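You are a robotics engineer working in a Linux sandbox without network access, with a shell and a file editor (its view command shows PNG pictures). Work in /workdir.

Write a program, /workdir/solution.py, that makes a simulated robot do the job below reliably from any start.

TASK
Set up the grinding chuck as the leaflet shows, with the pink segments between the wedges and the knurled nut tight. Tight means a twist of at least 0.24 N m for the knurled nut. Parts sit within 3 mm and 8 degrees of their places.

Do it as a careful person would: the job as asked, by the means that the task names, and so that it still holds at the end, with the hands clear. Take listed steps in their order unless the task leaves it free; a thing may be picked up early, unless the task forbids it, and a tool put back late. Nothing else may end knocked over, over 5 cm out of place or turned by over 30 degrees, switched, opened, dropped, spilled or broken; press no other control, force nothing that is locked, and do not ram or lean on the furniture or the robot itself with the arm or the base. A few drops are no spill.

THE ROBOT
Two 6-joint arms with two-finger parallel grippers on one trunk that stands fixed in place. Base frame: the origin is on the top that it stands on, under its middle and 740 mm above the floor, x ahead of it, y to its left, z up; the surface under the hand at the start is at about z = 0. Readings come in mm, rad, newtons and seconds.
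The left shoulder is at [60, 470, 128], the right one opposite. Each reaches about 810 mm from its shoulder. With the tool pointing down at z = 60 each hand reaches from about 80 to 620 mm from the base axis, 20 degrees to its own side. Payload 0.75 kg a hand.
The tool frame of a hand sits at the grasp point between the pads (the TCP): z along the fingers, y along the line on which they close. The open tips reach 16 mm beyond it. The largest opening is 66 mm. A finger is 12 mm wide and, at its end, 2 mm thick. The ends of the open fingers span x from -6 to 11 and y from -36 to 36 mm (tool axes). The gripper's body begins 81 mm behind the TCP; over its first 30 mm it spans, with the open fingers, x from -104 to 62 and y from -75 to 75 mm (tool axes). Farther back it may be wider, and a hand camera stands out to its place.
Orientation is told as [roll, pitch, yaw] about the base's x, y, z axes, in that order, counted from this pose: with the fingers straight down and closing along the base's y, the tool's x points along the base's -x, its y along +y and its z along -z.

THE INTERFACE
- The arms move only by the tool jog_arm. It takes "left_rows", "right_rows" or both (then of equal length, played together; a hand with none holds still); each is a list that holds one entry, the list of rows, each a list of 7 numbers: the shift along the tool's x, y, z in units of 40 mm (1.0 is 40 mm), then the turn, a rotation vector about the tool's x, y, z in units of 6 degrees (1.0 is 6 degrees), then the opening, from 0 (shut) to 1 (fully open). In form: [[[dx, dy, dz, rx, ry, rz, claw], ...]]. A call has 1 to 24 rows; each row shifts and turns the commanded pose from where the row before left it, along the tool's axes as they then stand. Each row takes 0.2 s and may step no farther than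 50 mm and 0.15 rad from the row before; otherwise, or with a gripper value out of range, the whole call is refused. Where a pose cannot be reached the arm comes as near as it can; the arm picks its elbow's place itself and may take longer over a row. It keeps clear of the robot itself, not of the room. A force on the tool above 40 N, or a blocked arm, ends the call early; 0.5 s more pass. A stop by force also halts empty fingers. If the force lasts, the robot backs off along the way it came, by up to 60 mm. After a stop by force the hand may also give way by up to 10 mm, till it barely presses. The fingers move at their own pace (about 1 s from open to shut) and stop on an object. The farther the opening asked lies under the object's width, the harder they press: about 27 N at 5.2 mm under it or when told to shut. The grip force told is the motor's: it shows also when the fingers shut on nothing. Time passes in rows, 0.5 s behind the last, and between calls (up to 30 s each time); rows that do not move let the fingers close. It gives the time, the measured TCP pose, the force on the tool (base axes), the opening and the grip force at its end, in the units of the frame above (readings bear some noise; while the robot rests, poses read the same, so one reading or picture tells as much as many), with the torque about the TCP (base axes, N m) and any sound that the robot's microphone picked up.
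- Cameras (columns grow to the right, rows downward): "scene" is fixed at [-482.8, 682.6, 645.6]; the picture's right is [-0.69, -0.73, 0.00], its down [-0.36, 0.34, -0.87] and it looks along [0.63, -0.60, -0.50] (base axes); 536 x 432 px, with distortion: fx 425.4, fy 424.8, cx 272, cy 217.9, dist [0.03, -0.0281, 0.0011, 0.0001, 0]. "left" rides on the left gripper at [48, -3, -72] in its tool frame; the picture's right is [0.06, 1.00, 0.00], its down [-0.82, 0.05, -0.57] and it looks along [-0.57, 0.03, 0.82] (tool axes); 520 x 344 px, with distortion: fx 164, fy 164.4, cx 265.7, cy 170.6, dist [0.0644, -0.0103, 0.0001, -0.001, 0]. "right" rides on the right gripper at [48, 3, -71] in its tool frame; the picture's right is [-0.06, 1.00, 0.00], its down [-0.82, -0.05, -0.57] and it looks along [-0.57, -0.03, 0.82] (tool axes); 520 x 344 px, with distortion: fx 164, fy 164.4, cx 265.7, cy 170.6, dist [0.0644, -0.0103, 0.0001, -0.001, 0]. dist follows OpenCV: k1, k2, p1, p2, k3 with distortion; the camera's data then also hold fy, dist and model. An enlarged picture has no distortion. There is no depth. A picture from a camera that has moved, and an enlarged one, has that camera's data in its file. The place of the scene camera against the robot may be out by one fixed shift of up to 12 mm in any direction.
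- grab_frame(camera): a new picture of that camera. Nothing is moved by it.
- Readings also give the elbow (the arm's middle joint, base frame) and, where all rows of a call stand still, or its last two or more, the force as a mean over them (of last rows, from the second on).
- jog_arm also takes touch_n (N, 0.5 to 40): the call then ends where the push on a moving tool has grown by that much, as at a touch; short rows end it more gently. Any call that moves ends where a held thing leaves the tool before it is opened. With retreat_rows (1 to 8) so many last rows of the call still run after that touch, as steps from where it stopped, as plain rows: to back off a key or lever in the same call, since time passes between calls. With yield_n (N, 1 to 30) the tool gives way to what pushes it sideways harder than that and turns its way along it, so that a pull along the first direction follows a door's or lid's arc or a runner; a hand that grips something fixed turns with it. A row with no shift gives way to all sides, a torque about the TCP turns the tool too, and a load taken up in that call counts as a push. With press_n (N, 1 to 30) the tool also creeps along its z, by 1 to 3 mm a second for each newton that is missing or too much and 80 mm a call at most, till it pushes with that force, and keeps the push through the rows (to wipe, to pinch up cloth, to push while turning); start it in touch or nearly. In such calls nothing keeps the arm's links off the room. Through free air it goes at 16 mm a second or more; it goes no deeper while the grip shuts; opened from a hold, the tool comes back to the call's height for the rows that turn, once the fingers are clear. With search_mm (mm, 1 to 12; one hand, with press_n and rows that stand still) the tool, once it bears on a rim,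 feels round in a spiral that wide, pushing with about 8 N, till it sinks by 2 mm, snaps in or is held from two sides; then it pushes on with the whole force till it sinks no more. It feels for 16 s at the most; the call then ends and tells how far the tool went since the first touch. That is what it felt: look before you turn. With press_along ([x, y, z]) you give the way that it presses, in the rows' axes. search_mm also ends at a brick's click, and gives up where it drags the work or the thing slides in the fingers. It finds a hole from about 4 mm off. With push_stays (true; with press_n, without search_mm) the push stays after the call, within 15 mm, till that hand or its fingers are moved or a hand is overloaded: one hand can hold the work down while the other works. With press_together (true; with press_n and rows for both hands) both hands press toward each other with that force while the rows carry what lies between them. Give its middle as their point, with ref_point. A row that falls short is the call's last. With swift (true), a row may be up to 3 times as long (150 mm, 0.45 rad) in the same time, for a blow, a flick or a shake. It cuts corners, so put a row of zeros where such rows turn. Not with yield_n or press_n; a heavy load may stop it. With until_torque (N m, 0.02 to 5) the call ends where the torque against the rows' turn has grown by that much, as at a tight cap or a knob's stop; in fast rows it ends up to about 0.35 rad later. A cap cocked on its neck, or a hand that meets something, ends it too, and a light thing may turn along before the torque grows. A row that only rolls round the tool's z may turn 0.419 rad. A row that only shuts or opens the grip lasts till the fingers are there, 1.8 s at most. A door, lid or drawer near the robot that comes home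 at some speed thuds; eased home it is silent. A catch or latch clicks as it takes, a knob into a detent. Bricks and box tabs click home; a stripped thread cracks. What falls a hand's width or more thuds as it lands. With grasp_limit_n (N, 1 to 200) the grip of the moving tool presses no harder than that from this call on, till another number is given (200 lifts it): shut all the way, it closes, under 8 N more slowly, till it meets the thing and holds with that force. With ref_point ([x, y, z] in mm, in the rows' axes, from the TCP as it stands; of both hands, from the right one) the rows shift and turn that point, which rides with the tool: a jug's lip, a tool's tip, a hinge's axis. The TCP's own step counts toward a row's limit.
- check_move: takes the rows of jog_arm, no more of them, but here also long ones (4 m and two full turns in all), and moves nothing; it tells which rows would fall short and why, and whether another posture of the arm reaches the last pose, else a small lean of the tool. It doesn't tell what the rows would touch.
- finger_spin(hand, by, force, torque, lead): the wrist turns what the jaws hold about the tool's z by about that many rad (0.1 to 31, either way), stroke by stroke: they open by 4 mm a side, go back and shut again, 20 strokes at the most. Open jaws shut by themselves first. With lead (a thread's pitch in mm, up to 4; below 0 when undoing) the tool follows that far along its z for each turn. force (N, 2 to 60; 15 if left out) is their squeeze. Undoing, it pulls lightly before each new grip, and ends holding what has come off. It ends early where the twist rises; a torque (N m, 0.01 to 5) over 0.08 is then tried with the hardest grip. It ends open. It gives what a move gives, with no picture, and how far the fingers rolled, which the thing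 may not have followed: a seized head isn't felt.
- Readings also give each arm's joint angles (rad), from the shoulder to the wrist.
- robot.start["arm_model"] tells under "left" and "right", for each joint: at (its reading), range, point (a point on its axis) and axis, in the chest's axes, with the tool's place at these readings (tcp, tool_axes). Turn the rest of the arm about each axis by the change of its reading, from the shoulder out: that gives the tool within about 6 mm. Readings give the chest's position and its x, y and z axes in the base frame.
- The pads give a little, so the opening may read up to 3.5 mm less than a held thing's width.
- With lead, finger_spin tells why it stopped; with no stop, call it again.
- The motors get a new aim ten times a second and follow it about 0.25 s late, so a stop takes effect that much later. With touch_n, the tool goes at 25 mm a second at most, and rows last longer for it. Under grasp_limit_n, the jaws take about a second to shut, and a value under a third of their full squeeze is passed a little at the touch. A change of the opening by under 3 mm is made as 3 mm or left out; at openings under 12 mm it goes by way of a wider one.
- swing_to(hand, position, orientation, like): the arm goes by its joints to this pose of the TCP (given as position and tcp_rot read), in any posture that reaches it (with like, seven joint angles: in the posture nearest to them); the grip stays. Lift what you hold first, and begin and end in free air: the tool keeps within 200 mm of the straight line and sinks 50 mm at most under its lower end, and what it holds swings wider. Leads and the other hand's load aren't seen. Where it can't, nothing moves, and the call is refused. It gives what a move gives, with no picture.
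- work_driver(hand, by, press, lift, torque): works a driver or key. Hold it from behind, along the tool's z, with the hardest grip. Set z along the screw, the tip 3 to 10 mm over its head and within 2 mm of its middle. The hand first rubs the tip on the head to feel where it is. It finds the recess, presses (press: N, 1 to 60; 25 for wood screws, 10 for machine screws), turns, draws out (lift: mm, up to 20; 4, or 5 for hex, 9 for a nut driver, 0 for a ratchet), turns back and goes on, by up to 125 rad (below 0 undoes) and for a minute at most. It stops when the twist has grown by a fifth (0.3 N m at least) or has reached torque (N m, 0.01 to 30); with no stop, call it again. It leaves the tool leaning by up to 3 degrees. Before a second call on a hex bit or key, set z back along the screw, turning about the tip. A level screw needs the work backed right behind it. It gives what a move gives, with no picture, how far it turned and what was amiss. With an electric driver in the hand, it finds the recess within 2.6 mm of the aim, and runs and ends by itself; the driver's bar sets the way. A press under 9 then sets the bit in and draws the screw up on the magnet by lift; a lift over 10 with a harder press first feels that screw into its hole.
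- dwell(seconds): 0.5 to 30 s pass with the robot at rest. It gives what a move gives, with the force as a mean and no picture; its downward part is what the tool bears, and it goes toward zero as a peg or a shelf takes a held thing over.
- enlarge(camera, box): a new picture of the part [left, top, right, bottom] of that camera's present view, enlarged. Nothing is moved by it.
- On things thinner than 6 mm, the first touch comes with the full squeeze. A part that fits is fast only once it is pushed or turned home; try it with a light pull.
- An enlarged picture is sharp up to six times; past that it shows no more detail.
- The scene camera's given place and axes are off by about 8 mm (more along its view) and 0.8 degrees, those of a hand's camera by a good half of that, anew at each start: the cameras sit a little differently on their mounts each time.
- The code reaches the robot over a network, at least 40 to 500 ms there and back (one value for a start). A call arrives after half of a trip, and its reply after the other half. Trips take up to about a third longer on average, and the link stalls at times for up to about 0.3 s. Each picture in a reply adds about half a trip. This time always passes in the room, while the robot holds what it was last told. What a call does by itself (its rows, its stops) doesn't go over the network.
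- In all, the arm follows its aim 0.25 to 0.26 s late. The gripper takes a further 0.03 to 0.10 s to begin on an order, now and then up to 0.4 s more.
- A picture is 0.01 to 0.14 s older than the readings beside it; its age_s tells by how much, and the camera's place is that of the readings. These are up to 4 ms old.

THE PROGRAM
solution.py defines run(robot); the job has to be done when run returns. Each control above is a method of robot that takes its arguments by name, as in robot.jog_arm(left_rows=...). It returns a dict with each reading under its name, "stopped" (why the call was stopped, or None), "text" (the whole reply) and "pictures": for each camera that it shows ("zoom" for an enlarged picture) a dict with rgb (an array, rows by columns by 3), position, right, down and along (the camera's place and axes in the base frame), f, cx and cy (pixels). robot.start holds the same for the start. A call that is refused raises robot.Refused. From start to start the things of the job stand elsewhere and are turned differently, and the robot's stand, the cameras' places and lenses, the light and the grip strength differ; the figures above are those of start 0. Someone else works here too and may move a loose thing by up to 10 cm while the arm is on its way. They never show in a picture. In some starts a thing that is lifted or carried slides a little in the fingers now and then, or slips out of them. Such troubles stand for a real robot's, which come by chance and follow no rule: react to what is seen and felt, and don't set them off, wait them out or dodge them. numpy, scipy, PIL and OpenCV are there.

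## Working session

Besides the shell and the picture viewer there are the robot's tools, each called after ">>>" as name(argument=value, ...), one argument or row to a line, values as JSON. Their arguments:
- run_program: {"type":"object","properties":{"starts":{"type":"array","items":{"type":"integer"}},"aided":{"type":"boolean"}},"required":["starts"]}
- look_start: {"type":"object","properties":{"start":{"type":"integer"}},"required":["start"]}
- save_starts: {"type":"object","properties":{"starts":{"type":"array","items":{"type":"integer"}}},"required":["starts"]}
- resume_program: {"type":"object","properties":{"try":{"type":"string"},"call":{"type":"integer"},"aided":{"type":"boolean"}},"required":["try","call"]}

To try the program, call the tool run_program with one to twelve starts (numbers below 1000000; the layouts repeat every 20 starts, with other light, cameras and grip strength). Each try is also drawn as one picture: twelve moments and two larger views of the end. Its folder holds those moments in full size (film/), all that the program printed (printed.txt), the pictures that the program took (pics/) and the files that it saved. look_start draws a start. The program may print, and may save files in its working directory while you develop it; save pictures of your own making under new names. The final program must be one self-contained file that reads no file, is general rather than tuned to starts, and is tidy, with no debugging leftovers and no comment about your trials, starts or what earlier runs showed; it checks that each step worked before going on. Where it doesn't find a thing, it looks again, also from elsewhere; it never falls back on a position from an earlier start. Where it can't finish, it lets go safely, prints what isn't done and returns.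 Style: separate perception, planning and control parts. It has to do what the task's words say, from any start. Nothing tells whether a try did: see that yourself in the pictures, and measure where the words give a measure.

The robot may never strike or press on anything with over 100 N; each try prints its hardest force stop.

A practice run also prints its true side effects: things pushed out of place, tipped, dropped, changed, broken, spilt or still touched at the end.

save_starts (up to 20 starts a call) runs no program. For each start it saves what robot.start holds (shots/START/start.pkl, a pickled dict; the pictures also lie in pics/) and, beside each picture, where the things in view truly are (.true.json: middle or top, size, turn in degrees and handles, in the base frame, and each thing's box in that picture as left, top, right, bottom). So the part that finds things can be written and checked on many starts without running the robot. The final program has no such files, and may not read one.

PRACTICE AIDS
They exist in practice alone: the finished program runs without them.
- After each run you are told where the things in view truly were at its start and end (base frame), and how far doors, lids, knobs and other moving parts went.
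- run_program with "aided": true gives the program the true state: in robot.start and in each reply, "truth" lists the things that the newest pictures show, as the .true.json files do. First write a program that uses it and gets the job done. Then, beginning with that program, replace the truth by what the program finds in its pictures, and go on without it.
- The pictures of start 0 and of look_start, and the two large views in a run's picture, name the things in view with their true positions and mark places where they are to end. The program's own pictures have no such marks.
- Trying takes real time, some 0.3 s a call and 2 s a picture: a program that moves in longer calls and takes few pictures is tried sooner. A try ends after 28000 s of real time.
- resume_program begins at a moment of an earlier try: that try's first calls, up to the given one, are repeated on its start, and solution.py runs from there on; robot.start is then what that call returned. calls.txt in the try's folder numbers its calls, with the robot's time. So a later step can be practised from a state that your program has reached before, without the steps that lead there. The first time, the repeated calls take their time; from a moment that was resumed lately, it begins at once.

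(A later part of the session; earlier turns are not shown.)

```bash
cd /workdir; cat src/i_hand.py
```

```text
# --------------------------------------------------------------------- control: handling parts

TIGHT = 0.24
WRIST_RANGE = 2.85


class Handler:
    """Carries out one transfer. held is the part's pose in the hand's frame while the fingers are shut on it."""

    def __init__(self, lookout, transfer):
        self.lookout, self.world = lookout, lookout.world
        self.arm, self.part, self.kind, self.grasp = transfer.arm, transfer.part, transfer.part.kind, transfer.grasp
        self.start, self.seat, self.held = transfer.start, transfer.seat, None
        self.bound_for = self.start @ self.grasp.hand
        self.goal = transfer.goal if self.seat is None else inv(self.world.chuck) @ transfer.goal

    # Seeing

    def close_box(self, T):
        return self.arm.box_round(apply(T, self.kind.solid.corners), 0.07)

    def chuck_box(self):
        return self.arm.box_round(apply(self.world.chuck, CHUCK.corners), 0.03)

    def see_part(self, shot, T):
        """The pose of the part that is to be picked, fitted from one near it."""
        found = fit_loose_part(shot, self.kind, [T], self.world.faces_near(T, self.part))
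        if self.part not in self.world.parts or found.score < 0.3:
            self.world.forget(self.part)
            raise Trouble(f"the {self.kind.name} is not where it was")
        if np.isinf(awkwardness(self.world, self.arm, found.pose @ self.grasp.hand, self.grasp.width + PICK_PLAY - 5, self.part)):
            self.world.forget(self.part)
            self.world.parts.append(Part(self.kind, found.pose))
            raise Trouble(f"there is less room round the {self.kind.name} than it seemed")
        return found.pose

    def see_held(self, shot):
        """Find how the part sits between the fingers, where it may have slid or turned."""
        T, axes = shot.hand @ self.held, np.kron(np.eye(2), self.held[:3, :3])
        prior, blockers = axes.T @ doubt(4, 0.7, 4, 1.5, 6, 2) @ axes, self.world.faces_near(T)
        found = fit([shot], self.kind.solid, T, prior, (20, 10, 5, 2), blockers)
        if found.score < 0.6:
            pad = pose([3, 0, TIP - 5])
            guesses = [shot.hand @ pad @ pose([x, 0, z]) @ pitched(a) @ inv(pad) @ self.held
                       for x, z in ((0, 0), (0, 5), (0, 10), (5, 3), (-5, 3)) for a in (0, -12, 12, -25, 25)]
            found = max(found, best_fit([shot], self.kind.solid, guesses, prior, (20, 10), (5, 2), blockers), key=lambda f: f.score)
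        if found.score < 0.3 or not self.holding():
            raise Trouble(f"the {self.kind.name} is not between the fingers as it should be")
        self.held = inv(shot.hand) @ found.pose

    def holding(self):
        return self.arm.claw == 0 and -5 < self.arm.gap - self.grasp.width < 3

    def aim(self):
        """Look at the held part and its goal; gives the hand pose that puts it there."""
        shot = self.arm.shoot(self.close_box(self.arm.hand @ self.held), *[self.chuck_box()] * (self.seat is not None))
        self.see_held(shot)
        frame = pose() if self.seat is None else self.lookout.see_chuck(shot, apply(shot.hand @ self.held, self.kind.solid.triangles))
        return frame @ self.goal @ inv(self.held)

    def see_released(self, T):
        """Fit the part near a pose in the chuck's frame; gives its pose in that frame, or None if it isn't there."""
        shot = self.arm.shoot(self.close_box(self.world.chuck @ T), self.chuck_box())
        chuck = self.lookout.see_chuck(shot, apply(self.world.chuck @ T, self.kind.solid.triangles))
        blockers, prior = apply(chuck, self.world.assembly().triangles), table_doubt(chuck @ T, 3, 4, 1.5, 4)
        found = fit([shot], self.kind.solid, chuck @ T, prior, (15, 8, 4, 2), blockers)
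        if found.score < 0.55:
            guesses = [raised(chuck @ T, z) for z in np.arange(4, self.kind.entry + 4, 4)]
            found = max(found, best_fit([shot], self.kind.solid, guesses, prior, (25, 12), (6, 2), blockers), key=lambda f: f.score)
        return inv(chuck) @ found.pose if found.score > 0.33 else None

    # Picking

    def pick(self):
        arm, T = self.arm, self.start
        hand = T @ self.grasp.hand
        arm.grip(self.grasp.width + PICK_PLAY)
        self.lookout.travel(arm, raised(hand, max(45, 100 - hand[2, 3])))
        shot = arm.shoot(self.close_box(T), arm.box_round(column(90, 1, T[:2, 3]).reshape(-1, 3), 0))
        self.lookout.take_in(shot)
        T = self.see_part(shot, T)
        hand = T @ self.grasp.hand
        if not arm.may_go(hand):
            raise Blocked(f"the hand would meet the robot at the {self.kind.name}")
        arm.line(raised(hand, apply(T, self.kind.solid.corners)[:, 2].max() + 12 - apply(hand, UP * TIP)[2]))
        T = self.see_part(arm.shoot(self.close_box(T)), T)
        hand = T @ self.grasp.hand
        arm.settle(raised(hand, arm.miss(hand)[1]), 1.5, 4)
        arm.line(raised(hand, 5), 10)
        arm.line(hand, 10)
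        self.world.forget(self.part)
        if not arm.settle(hand, 1.1, 1.2):
            raise Trouble(f"the fingers do not get round the {self.kind.name}")
        arm.relax()
        arm.grip(0)
        if not self.holding():
            raise Trouble(f"the fingers did not shut on the {self.kind.name}")
        self.held = pose([0, -apply(inv(arm.hand) @ T, self.grasp.contact)[1], 0]) @ inv(arm.hand) @ T
        arm.line(raised(arm.hand, 20), 10)
        self.see_held(arm.shoot(self.close_box(arm.hand @ self.held)))

    # Placing

    def carry(self, height):
        """Bring the part to this height above its goal; gives the hand pose for the goal itself."""
        arm = self.arm
        target = (pose() if self.seat is None else self.world.chuck) @ self.goal @ inv(self.held)
        self.lookout.travel(arm, raised(target, height), apply(self.held, self.kind.solid.points[::4]))
        return self.line_up(height)

    def line_up(self, height):
        bounds = (2.5, 4, 2.5) if self.seat is None else (0.9, 3, 1.0)
        for _ in range(4):
            target = self.aim()
            if np.all(np.abs(self.arm.miss(raised(target, height), self.held[:3, 3])) < bounds):
                return target
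            self.arm.settle(raised(target, height), 0.6 * bounds[0], 2, self.held[:3, 3])
        return target

    def lower(self, target, overshoot):
        """Go straight down in short steps till the part is there or is held up."""
        height = self.arm.miss(target, self.held[:3, 3])[1]
        for goal in np.linspace(height, -overshoot, int((height + overshoot) / 5.5) + 2)[1:]:
            self.arm.line(raised(target, goal), 8, learn=False)
            if self.arm.miss(target, self.held[:3, 3])[1] > goal + 6:
                break

    def let_go(self):
        self.arm.relax()
        self.arm.grip(self.arm.gap + RELEASE_PLAY)
        self.held = None
        self.arm.line(raised(self.arm.hand, 45), 12)

    def stand_on_table(self):
        self.lower(self.carry(12), 1.5)
        self.let_go()
        self.world.parts.append(Part(self.kind, self.goal))

    def insert(self):
        """Lower the part into its seat, or the nut onto the stud, lifting and aiming anew where it catches."""
        hover, rest = self.kind.entry + 9, self.kind.entry * (self.kind is NUT)
        target = self.carry(hover)
        for _ in range(4):
            self.lower(raised(target, rest), 2)
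            aside, above, _ = self.arm.miss(self.aim(), self.held[:3, 3])
            if aside < 2 and above < rest + (0.9 if self.kind is NUT else 4):
                return
            self.arm.line(raised(self.arm.hand, hover - above), 10)
            target = self.line_up(hover)
        raise Trouble(f"the {self.kind.name} does not go into its place")

    def check_seat(self):
        T = self.see_released(self.goal)
        if T is None:
            raise Trouble(f"the {self.kind.name} is not to be seen in its place")
        top = UP * self.kind.height
        if np.linalg.norm(apply(T, top) - apply(self.goal, top)) > 2.6 or angle_between(T, self.goal) > 7:
            self.world.parts.append(Part(self.kind, self.world.chuck @ T))
            raise Trouble(f"the {self.kind.name} does not sit right")
        self.world.parts.append(Part(self.kind, self.world.chuck @ self.kind.seats[self.seat], self.seat))

    # The nut

    def start_thread(self):
        """Turn the held nut back and then a whole stroke on, till it is seen to sink along the stud."""
        for _ in range(4):
            self.arm.roll(-WRIST_RANGE - self.arm.wrist)
            self.arm.roll(WRIST_RANGE - self.arm.wrist, until_torque=0.15)
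            if self.arm.miss(self.aim(), self.held[:3, 3])[1] < NUT.entry - 0.6:
                return
            self.arm.line(raised(self.arm.hand, -2), 8, learn=False)
        raise Trouble("the nut does not take the thread")

    def regrip(self):
        """Open, turn back, and centre the open fingers on the nut; gives the nut's height above its seat."""
        arm, T = self.arm, inv(self.world.chuck) @ self.arm.hand @ self.held
        arm.grip(self.grasp.width + RELEASE_PLAY)
        arm.roll(-WRIST_RANGE - arm.wrist)
        shot = arm.shoot(self.close_box(self.world.chuck @ T))
        found = fit([shot], NUT.solid, self.world.chuck @ pose(UP * T[2, 3]), doubt(2, 2, 3, 0.5, 0.5, 1), (15, 8, 4, 2))
        if found.score < 0.35:
            raise Trouble("the nut has left the stud")
        centred = hand_down(found.pose[:3, 3] + UP * self.grasp.hand[2, 3], yaw_of(arm.hand) + 180)
        arm.settle(centred, 0.7, 2.0)
        arm.relax()
        self.held = inv(arm.hand) @ found.pose
        return found.pose[2, 3] - self.goal[2, 3]

    def creep(self, steps):
        """Turn on in small steps and give the twist that is read after each."""
        for _ in range(steps):
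            if self.arm.roll(0.08):
                raise Trouble("the hand was stopped while it turned the nut")
            yield self.arm.twist

    def tighten(self):
        """Turn slowly till the nut resists well beyond tight; gives the greatest steady twist, less the wrist's friction."""
        friction = np.mean(list(self.creep(4)))
        self.arm.grip(0)
        readings, best = [], 0.0
        for reading in self.creep(40):
            readings.append(reading - friction)
            best = max(best, np.sum(readings[-3:]) / 3)
            if best > 1.5 * TIGHT:
                break
        return best

    def screw_down(self):
        self.start_thread()
        snug, twist_reached = False, 0.0
        for _ in range(16):
            height = self.regrip()
            if snug and height < 1.5:
                twist_reached = max(twist_reached, self.tighten())
                if twist_reached > 1.25 * TIGHT:
                    break
            else:
                self.arm.grip(0)
                snug = self.arm.roll(WRIST_RANGE - self.arm.wrist, until_torque=0.15) or height < 0
        self.arm.grip(self.grasp.width + RELEASE_PLAY)
        if twist_reached < 1.1 * TIGHT:
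            print(f"Not done: the nut took a twist of only {twist_reached:.2f} N m.")

    # The whole transfer

    def carry_out(self):
        self.pick()
        self.bound_for = (pose() if self.seat is None else self.world.chuck) @ self.goal @ self.grasp.hand
        if self.seat is None:
            return self.stand_on_table()
        self.insert()
        if self.kind is NUT:
            self.screw_down()
        self.let_go()
        self.check_seat()

    def recover(self):
        """After trouble: stand a part that is still held on the table, and get the open hand into free air."""
        arm = self.arm
        if self.held is not None and self.holding():
            arm.line(raised(arm.hand, 25), 10)
            self.seat, self.goal = None, set_down_pose(self.world, arm, self.kind, self.grasp, arm.hand)
            self.stand_on_table()
        else:
            arm.grip(max(arm.gap, self.grasp.width + RELEASE_PLAY))
            arm.line(raised(arm.hand, np.clip(120 - arm.hand[2, 3], 15, 70)), 12)
        arm.resync()


# ------------------------------------------------------------------------------------- the job

def install(lookout, kind):
    """Bring all parts of one kind onto the chuck."""
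    world, near = lookout.world, lookout.world.chuck
    for _ in range(3 * len(kind.seats) + 20):
        if not world.free_seats(kind):
            return
        if kind in world.missing() or near is not None:
            lookout.search(world.chuck if near is None else near)
        if not world.loose(kind):
            raise Trouble(f"a {kind.name} is nowhere to be seen")
        handler, near = Handler(lookout, plan_transfer(world, lookout.arms, kind)), None
        try:
            handler.carry_out()
        except Trouble as trouble:
            print(f"Trying again: {trouble}.")
            world.setbacks.append((handler.arm, handler.bound_for, np.inf if isinstance(trouble, Blocked) else 2))
            near = handler.arm.hand
            handler.recover()
    if world.free_seats(kind):
        raise Trouble(f"too many tries with the {kind.name} failed")


def run(robot):
    world = World()
    lookout = Lookout([Arm(robot, side) for side in ("right", "left")], world)
    try:
        lookout.prepare()
        for kind in KINDS:
            install(lookout, kind)
    except (Trouble, robot.Refused) as trouble:
        print(f"Giving up: {trouble}.")
    for kind in KINDS:
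        if world.free_seats(kind):
            print(f"Not done: {len(world.free_seats(kind))} x {kind.name}.")
    for arm in lookout.arms:
        arm.follow(plan_route(world, arm, parked_pose(arm)))
```

```bash
cd /workdir; cat src/g_arm.py src/h_look.py
```

```text
# ------------------------------------------------------------------------------------- control

FULL_GAP = 65.9


class Friction:
    """How far each joint's command must lead the joint for it to move: sag and friction, estimated as it goes."""

    SCATTER = np.array([1.5, 3, 4, 2.2, 3.5, 3]) / 1000

    def __init__(self):
        self.state = np.zeros((6, 2))
        self.covariance = np.tile(np.diag([0.002, 0.0012]) ** 2, (6, 1, 1))

    def lead(self, chain, joints, way):
        pivots = chain.links(joints)[1]
        reach = np.linalg.norm(pivots[4, :2] - pivots[0, :2])
        sag = np.array([0, 4.3 - 0.06 * reach, -6, 0, -0.5, 0]) / 1000
        band = np.array([2.2, 5.5 + 0.0276 * reach, 7, 1.4, 3, 3.2]) / 1000
        return sag + self.state[:, 0] + way * np.maximum(band + self.state[:, 1], 0.3 * band)

    def learn(self, way, shortfall, travel):
        self.covariance += np.diag([0.0005, 0.0003]) ** 2 + min(1, travel) * np.diag([0.002, 0.0007]) ** 2
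        for j in np.flatnonzero(way):
            h = np.array([1, way[j]])
            gain = self.covariance[j] @ h / (h @ self.covariance[j] @ h + self.SCATTER[j] ** 2)
            self.state[j] += gain * shortfall[j]
            self.covariance[j] -= np.outer(gain, h @ self.covariance[j])


class Arm:
    """One arm with its gripper and camera, steered in joint space round the friction of its joints."""

    STILL = np.array([0.4, 0.8, 0.5, 1.0, 1.0, 2.0]) / 1000

    def __init__(self, robot, side):
        self.robot, self.side, self.sign = robot, side, 1 if side == "left" else -1
        self.chain, self.friction = Chain(robot.start, side), Friction()
        self.lens = robot.start["pictures"][side]
        self.read(robot.start)
        self.calibration = Calibration(self.chain, inv(self.chain.forward(self.joints)) @ self.camera_pose(self.lens))
        self.command, self.claw = self.joints.copy(), min(1.0, self.gap / FULL_GAP)

    @staticmethod
    def camera_pose(data):
        return pose(data["position"], squared(np.array([data["right"], data["down"], data["along"]]).T))

    @property
    def hand(self):
        return self.calibration.hand(self.joints)

    def read(self, reply):
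        rotation = Rotation.from_euler("xyz", reply[self.side + "_tcp_rot"]).as_matrix() @ FINGERS_DOWN
        rough = np.array(reply[self.side + "_joint angles"])[JOINTS]
        joints = self.chain.inverse(pose(reply[self.side + "_position"], rotation), rough)
        self.joints = rough if joints is None else joints
        self.gap, self.twist = reply[self.side + "_finger_gap"], reply[self.side + "_moment"][2]
        return reply

    def resync(self):
        """Put the robot's hidden commanded pose where this program believes it to be. Only in free air."""
        joints, T = self.joints, self.chain.forward(self.joints)
        with contextlib.suppress(self.robot.Refused):
            self.read(self.robot.swing_to(
                hand=self.side, position=T[:3, 3].tolist(), like=np.insert(joints, 2, 0).tolist(),
                orientation=Rotation.from_matrix(T[:3, :3] @ FINGERS_DOWN).as_euler("xyz").tolist()))
            self.command, self.friction = joints, Friction()

    def rows(self, commands):
        """The rows that lead from each of these joint commands to the next."""
        poses = [self.chain.forward(joints) for joints in commands]
        steps = [untwist(inv(a) @ b) for a, b in zip(poses, poses[1:])]
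        return [np.r_[step[:3] / 40, np.degrees(step[3:]) / 6, self.claw].tolist() for step in steps]

    def play(self, commands, pace, rest=0):
        """Send joint commands as rows of at most pace mm, then rest rows that stand still."""
        path = [self.command]
        for command in commands:
            quarters = np.array(self.rows(np.linspace(path[-1], command, 5)))[:, :6].reshape(4, 2, 3)
            count = max(4 * (np.linalg.norm(quarters, axis=2) * [40 / pace, 0.8]).max(), np.abs(command - path[-1]).max() / 0.13)
            path += list(np.linspace(path[-1], command, int(count) + 2)[1:])
        path += path[-1:] * rest
        for first in range(0, len(path) - 1, 24):
            stopped = self.jog(path[first + 1:first + 25])
            if stopped:
                raise Trouble(f"the {self.side} arm {stopped.split(';')[0]}")

    def jog(self, commands, **options):
        """Gives why the move was stopped, or None. After a stop the robot's command is its measured pose."""
        try:
            reply = self.read(self.robot.jog_arm(**{self.side + "_rows": [self.rows([self.command, *commands])]}, **options))
        except self.robot.Refused as refusal:
            raise Trouble(f"the {self.side} arm refused a move: {refusal}") from refusal
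        self.command = self.joints if reply["stopped"] else commands[-1]
        if "out of reach" in reply["text"]:
            self.command = self.joints + self.friction.lead(self.chain, self.joints, 0)
            raise Blocked(f"the {self.side} arm fell short of its target")
        return reply["stopped"]

    def may_go(self, target):
        """Ask the robot whether it would let the hand go straight to a pose."""
        joints = self.calibration.joints(target, self.joints)
        if not self.chain.allows(joints):
            return False
        command = joints + self.friction.lead(self.chain, joints, np.sign(joints - self.joints))
        rows = self.rows(np.linspace(self.command, command, 9))
        return "fall short" not in self.robot.check_move(**{self.side + "_rows": [rows]})["text"]

    @property
    def wrist(self):
        """The wrist's roll, clockwise as seen from above."""
        return self.joints[5] * self.chain.mirror

    def roll(self, angle, **options):
        """Turn the wrist alone, clockwise; tells whether it was stopped."""
        steps = np.linspace(0, angle * self.chain.mirror, int(abs(angle) / 0.33) + 2)[1:]
        return bool(self.jog([self.command + np.eye(6)[5] * step for step in steps], **options))

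    def follow(self, waypoints, pace=30, learn=True):
        """Move through joint waypoints, each joint's command leading it by its friction."""
        commands, here, way = [], self.joints, None
        for goal in waypoints:
            before, way = way, np.sign(goal - here) * (np.abs(goal - here) > self.STILL)
            if before is None or (way != before).any():
                commands.append(here + self.friction.lead(self.chain, here, way))
            here = np.where(way, goal, here)
            commands.append(here + self.friction.lead(self.chain, here, way))
        travel = np.linalg.norm((here - self.joints)[:5])
        self.play(commands, pace, rest=1)
        if learn:
            self.friction.learn(way, here - self.joints, travel)

    def go(self, target):
        """Move the hand by the shortest way of the joints. Only high above the table."""
        joints = self.calibration.joints(target)
        if not self.chain.allows(joints):
            raise Blocked(f"the {self.side} arm cannot reach its target")
        self.follow([joints])

    def relax(self):
        """Take the push out of the joints."""
        self.play([self.joints + self.friction.lead(self.chain, self.joints, 0)], 30, 1)

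    def line(self, target, pace=15, learn=True):
        """Move the hand along a straight line."""
        start, joints, waypoints = self.hand, self.joints, []
        step = untwist(inv(start) @ target)
        for share in np.linspace(0, 1, int(np.linalg.norm(step[:3]) / 25) + 2)[1:]:
            joints = self.calibration.joints(start @ twist(share * step), joints)
            if joints is None:
                raise Blocked(f"the {self.side} arm cannot reach its target")
            waypoints.append(joints)
        self.follow(waypoints, pace, learn)

    def miss(self, target, point=UP * TIP):
        """How far a point of the hand (its frame) is from its target: sideways, upward, and in degrees."""
        shift = apply(self.hand, point) - apply(target, point)
        return np.linalg.norm(shift[:2]), shift[2], angle_between(target, self.hand)

    def settle(self, target, sideways=0.6, upward=1.0, point=UP * TIP):
        """Correct the hand's pose till it is within these bounds; tells whether it came within twice of them."""
        for _ in range(8):
            aside, above, turned = self.miss(target, point)
            if aside < sideways and abs(above) < upward and turned < 0.8:
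                return True
            self.line(target)
        aside, above, _ = self.miss(target, point)
        return aside < 2 * sideways and abs(above) < 2 * upward

    def grip(self, gap):
        """Open or shut the fingers while the joints stay where they are."""
        self.claw = float(np.clip(gap / FULL_GAP, 0, 1))
        self.play([], 30, 2)

    def box_round(self, points, border):
        """The 3:2 box of the camera's view that shows these points of the room, border rad wider."""
        local = apply(inv(self.hand @ self.calibration.mount), points)
        ray = local[:, :2] / np.maximum(local[:, 2:], 10)
        r2 = np.minimum((ray * ray).sum(1, keepdims=True), 3)
        pixels = self.lens["f"] * ray * (1 + self.lens["dist"][0] * r2 + self.lens["dist"][1] * r2 * r2)
        pixels += [self.lens["cx"], self.lens["cy"]]
        full = np.array(self.lens["rgb"].shape[1::-1])
        low, high = (np.clip(p, 0, full) for p in (pixels.min(0) - border * self.lens["f"], pixels.max(0) + border * self.lens["f"]))
        size = np.minimum(np.array([1.5, 1]) * max(58, *((high - low) / [1.5, 1])), full)
        corner = np.clip((low + high - size) / 2, 0, full - size)
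        return np.r_[corner, corner + size]

    def shoot(self, *boxes):
        pictures = [self.robot.enlarge(camera=self.side, box=[int(v) for v in box])["pictures"]["zoom"] for box in boxes]
        return Shot([Picture(p) for p in pictures], self.joints, self.gap, self.calibration)


# ---------------------------------------------------------------------- control: looking around

SURVEY_TILES = ([90, 0, 285, 130], [245, 0, 440, 130])
SURVEY_PLACES = ([(175, y) for y in (330, 230, 130, 30)],
                 [(x, y) for x, ys in ((250, (0, 90, 180, 270, 380)), (110, (280, 190, 100))) for y in ys])
# Yaw from the arm's heading, height, distance back from the axis, roll and pitch.
CHUCK_VIEWS = ((0, 170, 30, 0, 0), (-50, 115, 30, 8, 0), (-100, 150, 20, 0, 10), (-150, 115, 30, -8, 0),
               (-20, 115, 30, 0, -10), (50, 150, 30, 8, 0), (100, 115, 20, 0, 10), (150, 130, 30, -8, 0))


def survey_pose(arm, x, y):
    return hand_down([x, arm.sign * y, 250], -arm.sign * 90)


def parked_pose(arm):
    return survey_pose(arm, 200, 370)


def survey_shots(arm, places):
    shots = []
    for place in places:
        arm.go(survey_pose(arm, *place))
        shots.append(arm.shoot(*SURVEY_TILES))
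    return shots


def sight_fingers(arm):
    """Tie the camera to the hand by looking at the fingertips."""
    calibration = arm.calibration
    for y, gap in itertools.product((330, 400, 260, 190), (30, FULL_GAP)):
        arm.go(survey_pose(arm, 175, y))
        arm.grip(gap)
        shot = arm.shoot(arm.box_round(apply(arm.hand, finger_outline(arm.gap).points), 0.1))
        found = fit_fingers(shot)
        if found.score > 0.8:
            calibration.finger_sights.append(calibration.sight(shot, found, doubt(0.3, 0.3, 0.5, 0.2, 0.2, 0.2)))
        if len(calibration.finger_sights) == 2:
            break
    if not calibration.finger_sights:
        raise Trouble(f"the {arm.side} camera does not make out its fingers")
    adjust([calibration], pose())


def sight_chuck(arm, chuck):
    """Calibrate an arm by looking at the chuck from many sides; gives the chuck's pose as this arm sees it."""
    calibration, shots = arm.calibration, []
    heading = np.degrees(np.arctan2(*(chuck[:2, 3] - arm.chain.pivots[0, :2])[::-1]))
    for yaw, height, back, roll, pitch in CHUCK_VIEWS:
        views = [hand_down([*chuck[:2, 3], z], heading + yaw) @ pose([-back, 0, 0], turn(np.radians([roll, pitch, 0])))
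                 for z in (height, 115)]
        for view in [T for T in views if arm.chain.allows(calibration.joints(T), 0.15)][:1]:
            arm.go(view)
            shot = arm.shoot([130, 0, 390, 173])
            found = fit_chuck_roughly(shot, chuck)
            if found.score > 0.5:
                shots.append(shot)
                calibration.chuck_sights.append(calibration.sight(shot, found, doubt(0.4, 0.4, 0.4, 0.15, 0.15, 30)))
                chuck = adjust([calibration], chuck)
    if len(shots) < 5:
        raise Trouble(f"the {arm.side} camera does not make out the chuck")
    for shot in shots:
        shot.update()
    turned = turn_to_pins(shots[::2], chuck)
    chuck = turned @ yawed(60 * round(yaw_of(inv(turned) @ chuck) / 60))
    calibration.chuck_sights = [calibration.sight(shot, fit([shot], CHUCK, chuck, doubt(3, 3, 3, 1, 1, 2), (6, 3, 2, 1.5)),
                                                  doubt(0.25, 0.25, 0.25, 0.07, 0.07, 0.1)) for shot in shots]
    return chuck


class Lookout:
    """Keeps the world up to date with the hands' cameras."""

    def __init__(self, arms, world):
        self.arms, self.world, self.wood = arms, world, {}

    def prepare(self):
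        """Calibrate both arms and find everything on the table."""
        for arm in self.arms:
            arm.line(hand_down([200, arm.sign * 380, 250], 0), 30)
            arm.go(parked_pose(arm))
            arm.resync()
        chuck, shots = None, []
        for count, arm in enumerate(self.arms, 1):
            sight_fingers(arm)
            own = survey_shots(arm, SURVEY_PLACES[0])
            self.wood[arm.calibration] = wood_colour(own)
            chuck = sight_chuck(arm, self.seek_chuck(arm, own) if chuck is None else chuck)
            chuck = adjust([a.calibration for a in self.arms[:count]], chuck)
            arm.go(parked_pose(arm))
            shots += own
        for shot in shots:
            shot.update()
        self.world.furnish(chuck, self.seek_leaflet(shots))
        for shot in shots:
            self.take_in(shot)

    def seek_chuck(self, arm, shots):
        for places in SURVEY_PLACES[1:] + ([],):
            chuck = find_chuck(shots)
            if chuck is not None:
                return chuck
            shots = survey_shots(arm, places)
        raise Trouble("the chuck is not to be seen")

    def seek_leaflet(self, shots):
        leaflet = find_leaflet(shots, self.wood)
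        if leaflet is None:
            raise Trouble("the leaflet, which the hands must keep clear of, is not to be seen")
        return leaflet

    def travel(self, arm, goal, load=None):
        """Take a hand to a pose, round everything that is known, after parking the other one."""
        for other in self.arms:
            if other is not arm and apart(other.hand, parked_pose(other)) > 40:
                other.follow(plan_route(self.world, other, parked_pose(other)))
        arm.follow(plan_route(self.world, arm, goal, load))

    def search(self, near):
        """Look for missing parts from more and more places, beginning near a pose."""
        for places in SURVEY_PLACES:
            views = [(arm, survey_pose(arm, *place)) for arm in self.arms for place in places]
            for arm, view in sorted(views, key=lambda entry: apart(entry[1], near)):
                if self.world.missing() and arm.chain.allows(arm.calibration.joints(view)):
                    self.travel(arm, view)
                    self.take_in(arm.shoot(*SURVEY_TILES))

    def see_chuck(self, shot, blockers):
        """The chuck's pose as an arm has to take it in its present posture; the world follows if it has shifted."""
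        world = self.world
        found = fit([shot], world.assembly(), world.chuck, doubt(1.5, 1.5, 1.5, 0.3, 0.3, 0.5), (10, 5, 3, 2), blockers)
        if found.score < 0.33:
            raise Trouble("the chuck is not where it was")
        if apart(found.pose, world.chuck) > 2 or abs(yaw_of(inv(world.chuck) @ found.pose)) > 1.2:
            world.furnish(yawed(yaw_of(found.pose), [*found.pose[:2, 3], 0]), world.leaflet)
        return found.pose

    def take_in(self, shot):
        """Check the loose parts that a shot should show, drop those that it doesn't, and add what is new in it."""
        world, doubtful = self.world, []
        for part in world.loose():
            blockers = world.faces_near(part.pose, part)
            if in_plain_view(shot, part.kind.solid, part.pose, blockers):
                score = fit_loose_part(shot, part.kind, [part.pose], blockers).score
                if score < 0.5:
                    world.parts.remove(part)
                    doubtful += [part] * bool(score > 0.27)
        new = [Part(kind, found.pose) for kind, found in find_parts(shot, self.wood[shot.calibration], world.known_faces())]
        for part in new + doubtful:
            same = [p for p in doubtful if p.kind is part.kind and p.matches(part.pose)]
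            if all(np.linalg.norm((part.middle - p.middle)[:2]) > 17 for p in world.loose()):
                world.parts.append(same[0] if same else part)
```

```bash
cd /workdir; cat src/a_geometry.py src/b_models.py
```

```text
"""Set up the grinding chuck: six wedges, six segments, star clamp, washer and knurled nut.

Lengths are in mm and poses are 4x4 matrices in the base frame unless a name says otherwise.
The arms read their pose badly, so each one is first calibrated against the chuck with its own
camera. Every grasp and insertion is then aimed from a close picture and checked afterwards.
"""
import contextlib
import itertools

import cv2
import numpy as np
from scipy.ndimage import gaussian_filter1d
from scipy.spatial import ConvexHull
from scipy.spatial.transform import Rotation


class Trouble(Exception):
    """A step did not work out as planned."""


class Blocked(Trouble):
    """The robot does not let an arm get to a pose."""


# ------------------------------------------------------------------------------------ geometry

FINGERS_DOWN = np.diag([-1.0, 1.0, -1.0])
UP = np.array([0.0, 0.0, 1.0])
NO_TRIANGLES = np.zeros((0, 3, 3))


def pose(position=(0, 0, 0), rotation=np.eye(3)):
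    T = np.eye(4)
    T[:3, :3], T[:3, 3] = rotation, position
    return T


def turn(vector):
    return cv2.Rodrigues(np.asarray(vector, float))[0]


def twist(d):
    return pose(d[:3], turn(d[3:]))


def untwist(T):
    return np.r_[T[:3, 3], Rotation.from_matrix(T[:3, :3]).as_rotvec()]


def inv(T):
    return pose(-T[:3, :3].T @ T[:3, 3], T[:3, :3].T)


def apply(T, points):
    return points @ T[:3, :3].T + T[:3, 3]


def unit(v):
    return v / np.maximum(np.linalg.norm(v, axis=-1, keepdims=True), 1e-9)


def squared(matrix):
    u, _, vt = np.linalg.svd(matrix)
    return u @ vt


def yawed(degrees, position=(0, 0, 0)):
    return pose(position, turn(UP * np.radians(degrees)))


def pitched(degrees):
    return pose(rotation=turn([0, np.radians(degrees), 0]))


def raised(T, height):
    return pose(UP * height) @ T


def hand_down(position, yaw, pitch=0.0):
    return yawed(yaw, position) @ pose(rotation=FINGERS_DOWN) @ pitched(pitch)


def yaw_of(T):
    return np.degrees(np.arctan2(T[1, 0], T[0, 0]))


def lean_of(hand):
    return np.degrees(np.arccos(np.clip(-hand[2, 2], -1, 1)))


def angle_between(A, B):
    return np.degrees(np.arccos(np.clip(((A[:3, :3] * B[:3, :3]).sum() - 1) / 2, -1, 1)))


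def apart(A, B):
    return np.linalg.norm(A[:2, 3] - B[:2, 3])


# -------------------------------------------------------------------------------------- models
# A loft is a stack of equally long rings of points; neighbouring rings span a band of faces.

def level(outline, z):
    return np.c_[outline, np.full(len(outline), z)]


def lathe(profile, sides=32, centre=(0, 0)):
    angles = np.arange(sides) * 2 * np.pi / sides
    circle = np.c_[np.cos(angles), np.sin(angles)]
    return np.array([level(circle * r + centre, z) for r, z in profile])


def capped(*rings):
    return np.array([rings[0] * 0 + rings[0].mean(0), *rings, rings[-1] * 0 + rings[-1].mean(0)])


def column(radius, height, centre=(0, 0)):
    return capped(*lathe([(radius, 0), (radius, height)], 20, centre))


def prism(outline, height, chamfer=0.0):
    if not chamfer:
        return capped(level(outline, 0), level(outline, height))
    along = unit(np.roll(outline, -1, 0) - outline)
    inward = np.c_[-along[:, 1], along[:, 0]]
    before = np.roll(inward, 1, 0)
    inner = outline + chamfer * (inward + before) / (1 + (inward * before).sum(1))[:, None]
    return capped(level(inner, 0), level(outline, chamfer), level(outline, height - chamfer), level(inner, height))


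def rectangle(x0, x1, y0, y1):
    return np.array([[x0, y0], [x1, y0], [x1, y1], [x0, y1]], float)


def sector(inner_half, outer_half, sag, facets):
    y = np.linspace(-outer_half, outer_half, facets + 1)
    return np.vstack([[-10.5, -inner_half], np.c_[10 - sag * (y / outer_half) ** 2, y], [-10.5, inner_half]])


def collar(radius, height, bore):
    return lathe([(bore, height / 2), (bore, 1), (bore + 1, 0), (radius - 0.6, 0), (radius, 0.6),
                  (radius, height - 0.6), (radius - 0.6, height), (bore + 1, height), (bore, height - 1),
                  (bore, height / 2)])


class Outline:
    """Points strung along lines, to be matched with edges in pictures."""

    def __init__(self, starts, ends, step):
        length = np.linalg.norm(ends - starts, axis=1)
        count = np.maximum(1, np.round(length / step)).astype(int)
        self.line = np.repeat(np.arange(len(count)), count)
        share = np.concatenate([(np.arange(c) + 0.5) / c for c in count])[:, None]
        self.points = starts[self.line] * (1 - share) + ends[self.line] * share
        self.tangent = unit(ends - starts)[self.line]
        self.weight = np.minimum(1, length / count / step)[self.line]
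        self.triangles = NO_TRIANGLES

    def facing(self, eye):
        return np.arange(len(self.points))


class Solid(Outline):
    """Lofts whose creases and silhouettes show as edges; decals add edges but hide nothing."""

    def __init__(self, lofts, step, decals=()):
        triangles, edges = [], []
        for index, loft in enumerate([*lofts, *decals]):
            after = np.roll(loft, -1, 1)
            normal = unit(np.cross(after[1:] - loft[:-1], loft[1:] - after[:-1]))
            if index < len(lofts):
                triangles += [np.stack(corners, 2).reshape(-1, 3, 3) for corners in
                              ((loft[:-1], after[:-1], after[1:]), (loft[:-1], after[1:], loft[1:]))]
            edges += [np.stack(edge, 2).reshape(-1, 4, 3) for edge in
                      ((loft[1:-1], after[1:-1], normal[:-1], normal[1:]),
                       (loft[:-1], loft[1:], normal, np.roll(normal, 1, 1)))]
        edges = np.vstack(edges)
        bend = (edges[:, 2] * edges[:, 3]).sum(1)
        real = (np.linalg.norm(edges[:, 1] - edges[:, 0], axis=1) > 0.2) & (bend < 0.9999)
        super().__init__(edges[real, 0], edges[real, 1], step)
        self.normals, self.sharp = edges[real, 2:][self.line], bend[real][self.line] < 0.85
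        triangles = np.vstack(triangles)
        area = np.linalg.norm(np.cross(*(triangles[:, 1:] - triangles[:, :1]).swapaxes(0, 1)), axis=1)
        self.triangles = triangles[area > 1e-6]
        self.corners = np.unique(self.triangles.reshape(-1, 3).round(3), axis=0)

    def facing(self, eye):
        a, b = (((eye - self.points)[:, None] * self.normals).sum(2) > 0).T
        return np.flatnonzero((a ^ b) | (a & self.sharp))


class Group(Solid):
    """Several (solid, pose) pairs as one shape."""

    def __init__(self, members):
        for name in ("points", "triangles"):
            setattr(self, name, np.concatenate([apply(T, getattr(solid, name)) for solid, T in members]))
        for name in ("tangent", "normals"):
            setattr(self, name, np.concatenate([getattr(solid, name) @ T[:3, :3].T for solid, T in members]))
        for name in ("weight", "sharp"):
            setattr(self, name, np.concatenate([getattr(solid, name) for solid, _ in members]))


def pin_lofts():
    return [lathe([(3.05, 13), (3.05, 26.3), (2.15, 28), (0, 28)], 16, apply(yawed(a), np.array([60, 0, 0]))[:2])
            for a in range(30, 360, 60)]


def chuck_solid():
    body = lathe([(0, 0), (78, 0), (78, 22.4), (77.4, 23), (72, 23), (70.5, 21.5), (70.5, 13), (48.5, 13),
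                  (48.5, 21.5), (47, 23), (0, 23)], 48)
    return Solid([body, lathe([(4.9, 23), (4.9, 65.4), (4.05, 67.3), (0, 67.3)], 16), *pin_lofts()], 2.5)


def star_solid():
    root = np.arcsin(8.05 / 32)
    web = np.linspace(root, np.pi / 3 - root, 5)
    arm = level(np.vstack([[[62, -8.05], [66, -4.05], [66, 4.05], [62, 8.05]], 32 * np.c_[np.cos(web), np.sin(web)]]), 0)
    plate = np.vstack([apply(yawed(a), arm)[:, :2] for a in range(0, 360, 60)])
    hub = lathe([(16, 4), (15, 4), (15, 15.4), (14.4, 16), (6.5, 16), (5.5, 15), (5.5, 4)])
    return Solid([prism(plate, 4), hub], 2.0)


def wedge_solid():
    mouth = [(5.55, 22), (4.55, 22), (3.33, 20.8), (3.33, 20.7)]
    return Solid([prism(sector(10.85, 15, 1.62, 6), 22, 1.2)], 1.0,
                 [lathe(mouth, 20), lathe([(r, 22 - z) for r, z in mouth[::-1]], 20)])


def finger_outline(gap):
    """Silhouette of both fingertips in the hand's frame."""
    tip = np.array([[-9.44, 2.2, -5.15], [-1.65, 0, 16.85], [8.45, 0, 16.85], [8.45, 1.58, 16.85], [12.76, 11.68, -5.15]])
    both = [(tip + [0, gap / 2, 0]) * [1, side, 1] for side in (1, -1)]
    return Outline(np.vstack([t[:-1] for t in both]), np.vstack([t[1:] for t in both]), 0.7)


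def finger_triangles(gap):
    """A hull round the fingers and their rail, in the hand's frame: what they hide from the camera."""
    lofts = [capped(level(rectangle(-30, 22, -80, 80), -100), level(rectangle(-30, 22, -80, 80), -60))]
    for side in (1, -1):
        for base, end in (((-30, 25, -0.5, 38), (-3.5, 9.5, -0.5, 3, 17.7)), ((-22, 37, 2, 33), (-22, 31, 2, 31, -37))):
            rings = [level((rectangle(*box[:4]) + [0, gap / 2])[::side] * [1, side], z) for box, z in ((base, -62), (end, end[4]))]
            lofts.append(capped(*rings))
    return Solid(lofts, 100).triangles


def resting(solid, down):
    """The pose of a part that lies at the origin with this direction of its own downward."""
    rotation = Rotation.align_vectors([-UP], [down])[0].as_matrix()
    corners = solid.corners @ rotation.T
    middle = rotation @ (UP * solid.corners[:, 2].max() / 2)
    return pose([-middle[0], -middle[1], -corners[:, 2].min()], rotation)


class Kind:
    """A sort of part, standing on its own z = 0.

    repeat is the turn in degrees after which it looks the same, seats are its places in the chuck's
    frame, and entry is how far above its seat it first comes between its guides.
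    """

    def __init__(self, name, solid, colour, repeat, seats, entry, other_faces=()):
        self.name, self.solid, self.colour, self.repeat = name, solid, colour, repeat
        self.seats, self.entry = seats, entry
        self.height = solid.corners[:, 2].max()
        self.radius = np.linalg.norm(solid.corners[:, :2], axis=1).max()
        self.middle = UP * self.height / 2
        self.flip = pose(2 * self.middle, np.diag([1.0, -1, -1]))
        self.lying = [resting(solid, face) for face in other_faces]
        self.standing = [yawed(a) for a in range(0, max(repeat, 1), 15)]
        self.fallen = [yawed(a) @ rest for rest in self.lying for a in range(0, 360, 15)]


# Colours are offsets from the table's wood in a picture's two chroma tones.
COLOURS = {"wood": (0, 0), "grey": (-0.39, 0.05), "pink": (-0.05, 0.27), "red": (0.53, 0.51), "brass": (0.9, -0.42)}
CHUCK = chuck_solid()
PINS = Solid(pin_lofts(), 1.0)
WEDGE = Kind("steel wedge", wedge_solid(), "grey", 360, [yawed(a) @ pose([60, 0, 13.7]) for a in range(30, 360, 60)], 14.5,
             [(-1, 0, 0), (1, 0, 0), (-0.215, 0.977, 0)])
SEGMENT = Kind("pink segment", Solid([prism(sector(15.15, 20.5, 3.05, 8), 64, 1.8)], 1.5), "pink", 360,
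               [yawed(a) @ pose([60, 0, 13.6]) for a in range(0, 360, 60)], 22, [(-1, 0, 0), (1, 0, 0), (-0.293, 0.956, 0)])
STAR = Kind("star clamp", star_solid(), "red", 60, [yawed(30, UP * 35.7)], 42)
WASHER = Kind("thick washer", Solid([collar(12, 8, 5.54)], 1.0), "grey", 0, [pose(UP * 51.6)], 16)
NUT = Kind("knurled nut", Solid([collar(16, 15, 5.33)], 1.0), "brass", 0, [pose(UP * 59.4)], 7.3)
KINDS = (WEDGE, SEGMENT, STAR, WASHER, NUT)
TIP = 16.85

# The edge of the table behind the robot; the robot's own post and the feet of its arms, as the room that they take.
TABLE_EDGE = -48
FEET = [(60, 470), (60, -470)]
ROBOT_LOFTS = [capped(*lathe([(20, 80), (20, 500)], 12) + np.array([4, -154])[:, None, None] * [1, 0, 0]),
               column(50, 54), column(32, 92), *(column(r, h, foot) for foot in FEET for r, h in ((108, 90), (49, 144)))]
ROBOT_FACES = Solid(ROBOT_LOFTS, 100).triangles

# The leaflet is a folded card; its frame lies in the middle of its front edge, x pointing away from the reader.
LEAFLET_SECTION = np.array([[0, 0], [193, 0], [134, 265.0]])
LEAFLET_HALF = 210
LEAFLET = Solid([capped(*(np.insert(LEAFLET_SECTION, 1, y, axis=1) for y in (LEAFLET_HALF, -LEAFLET_HALF)))], 6)
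```

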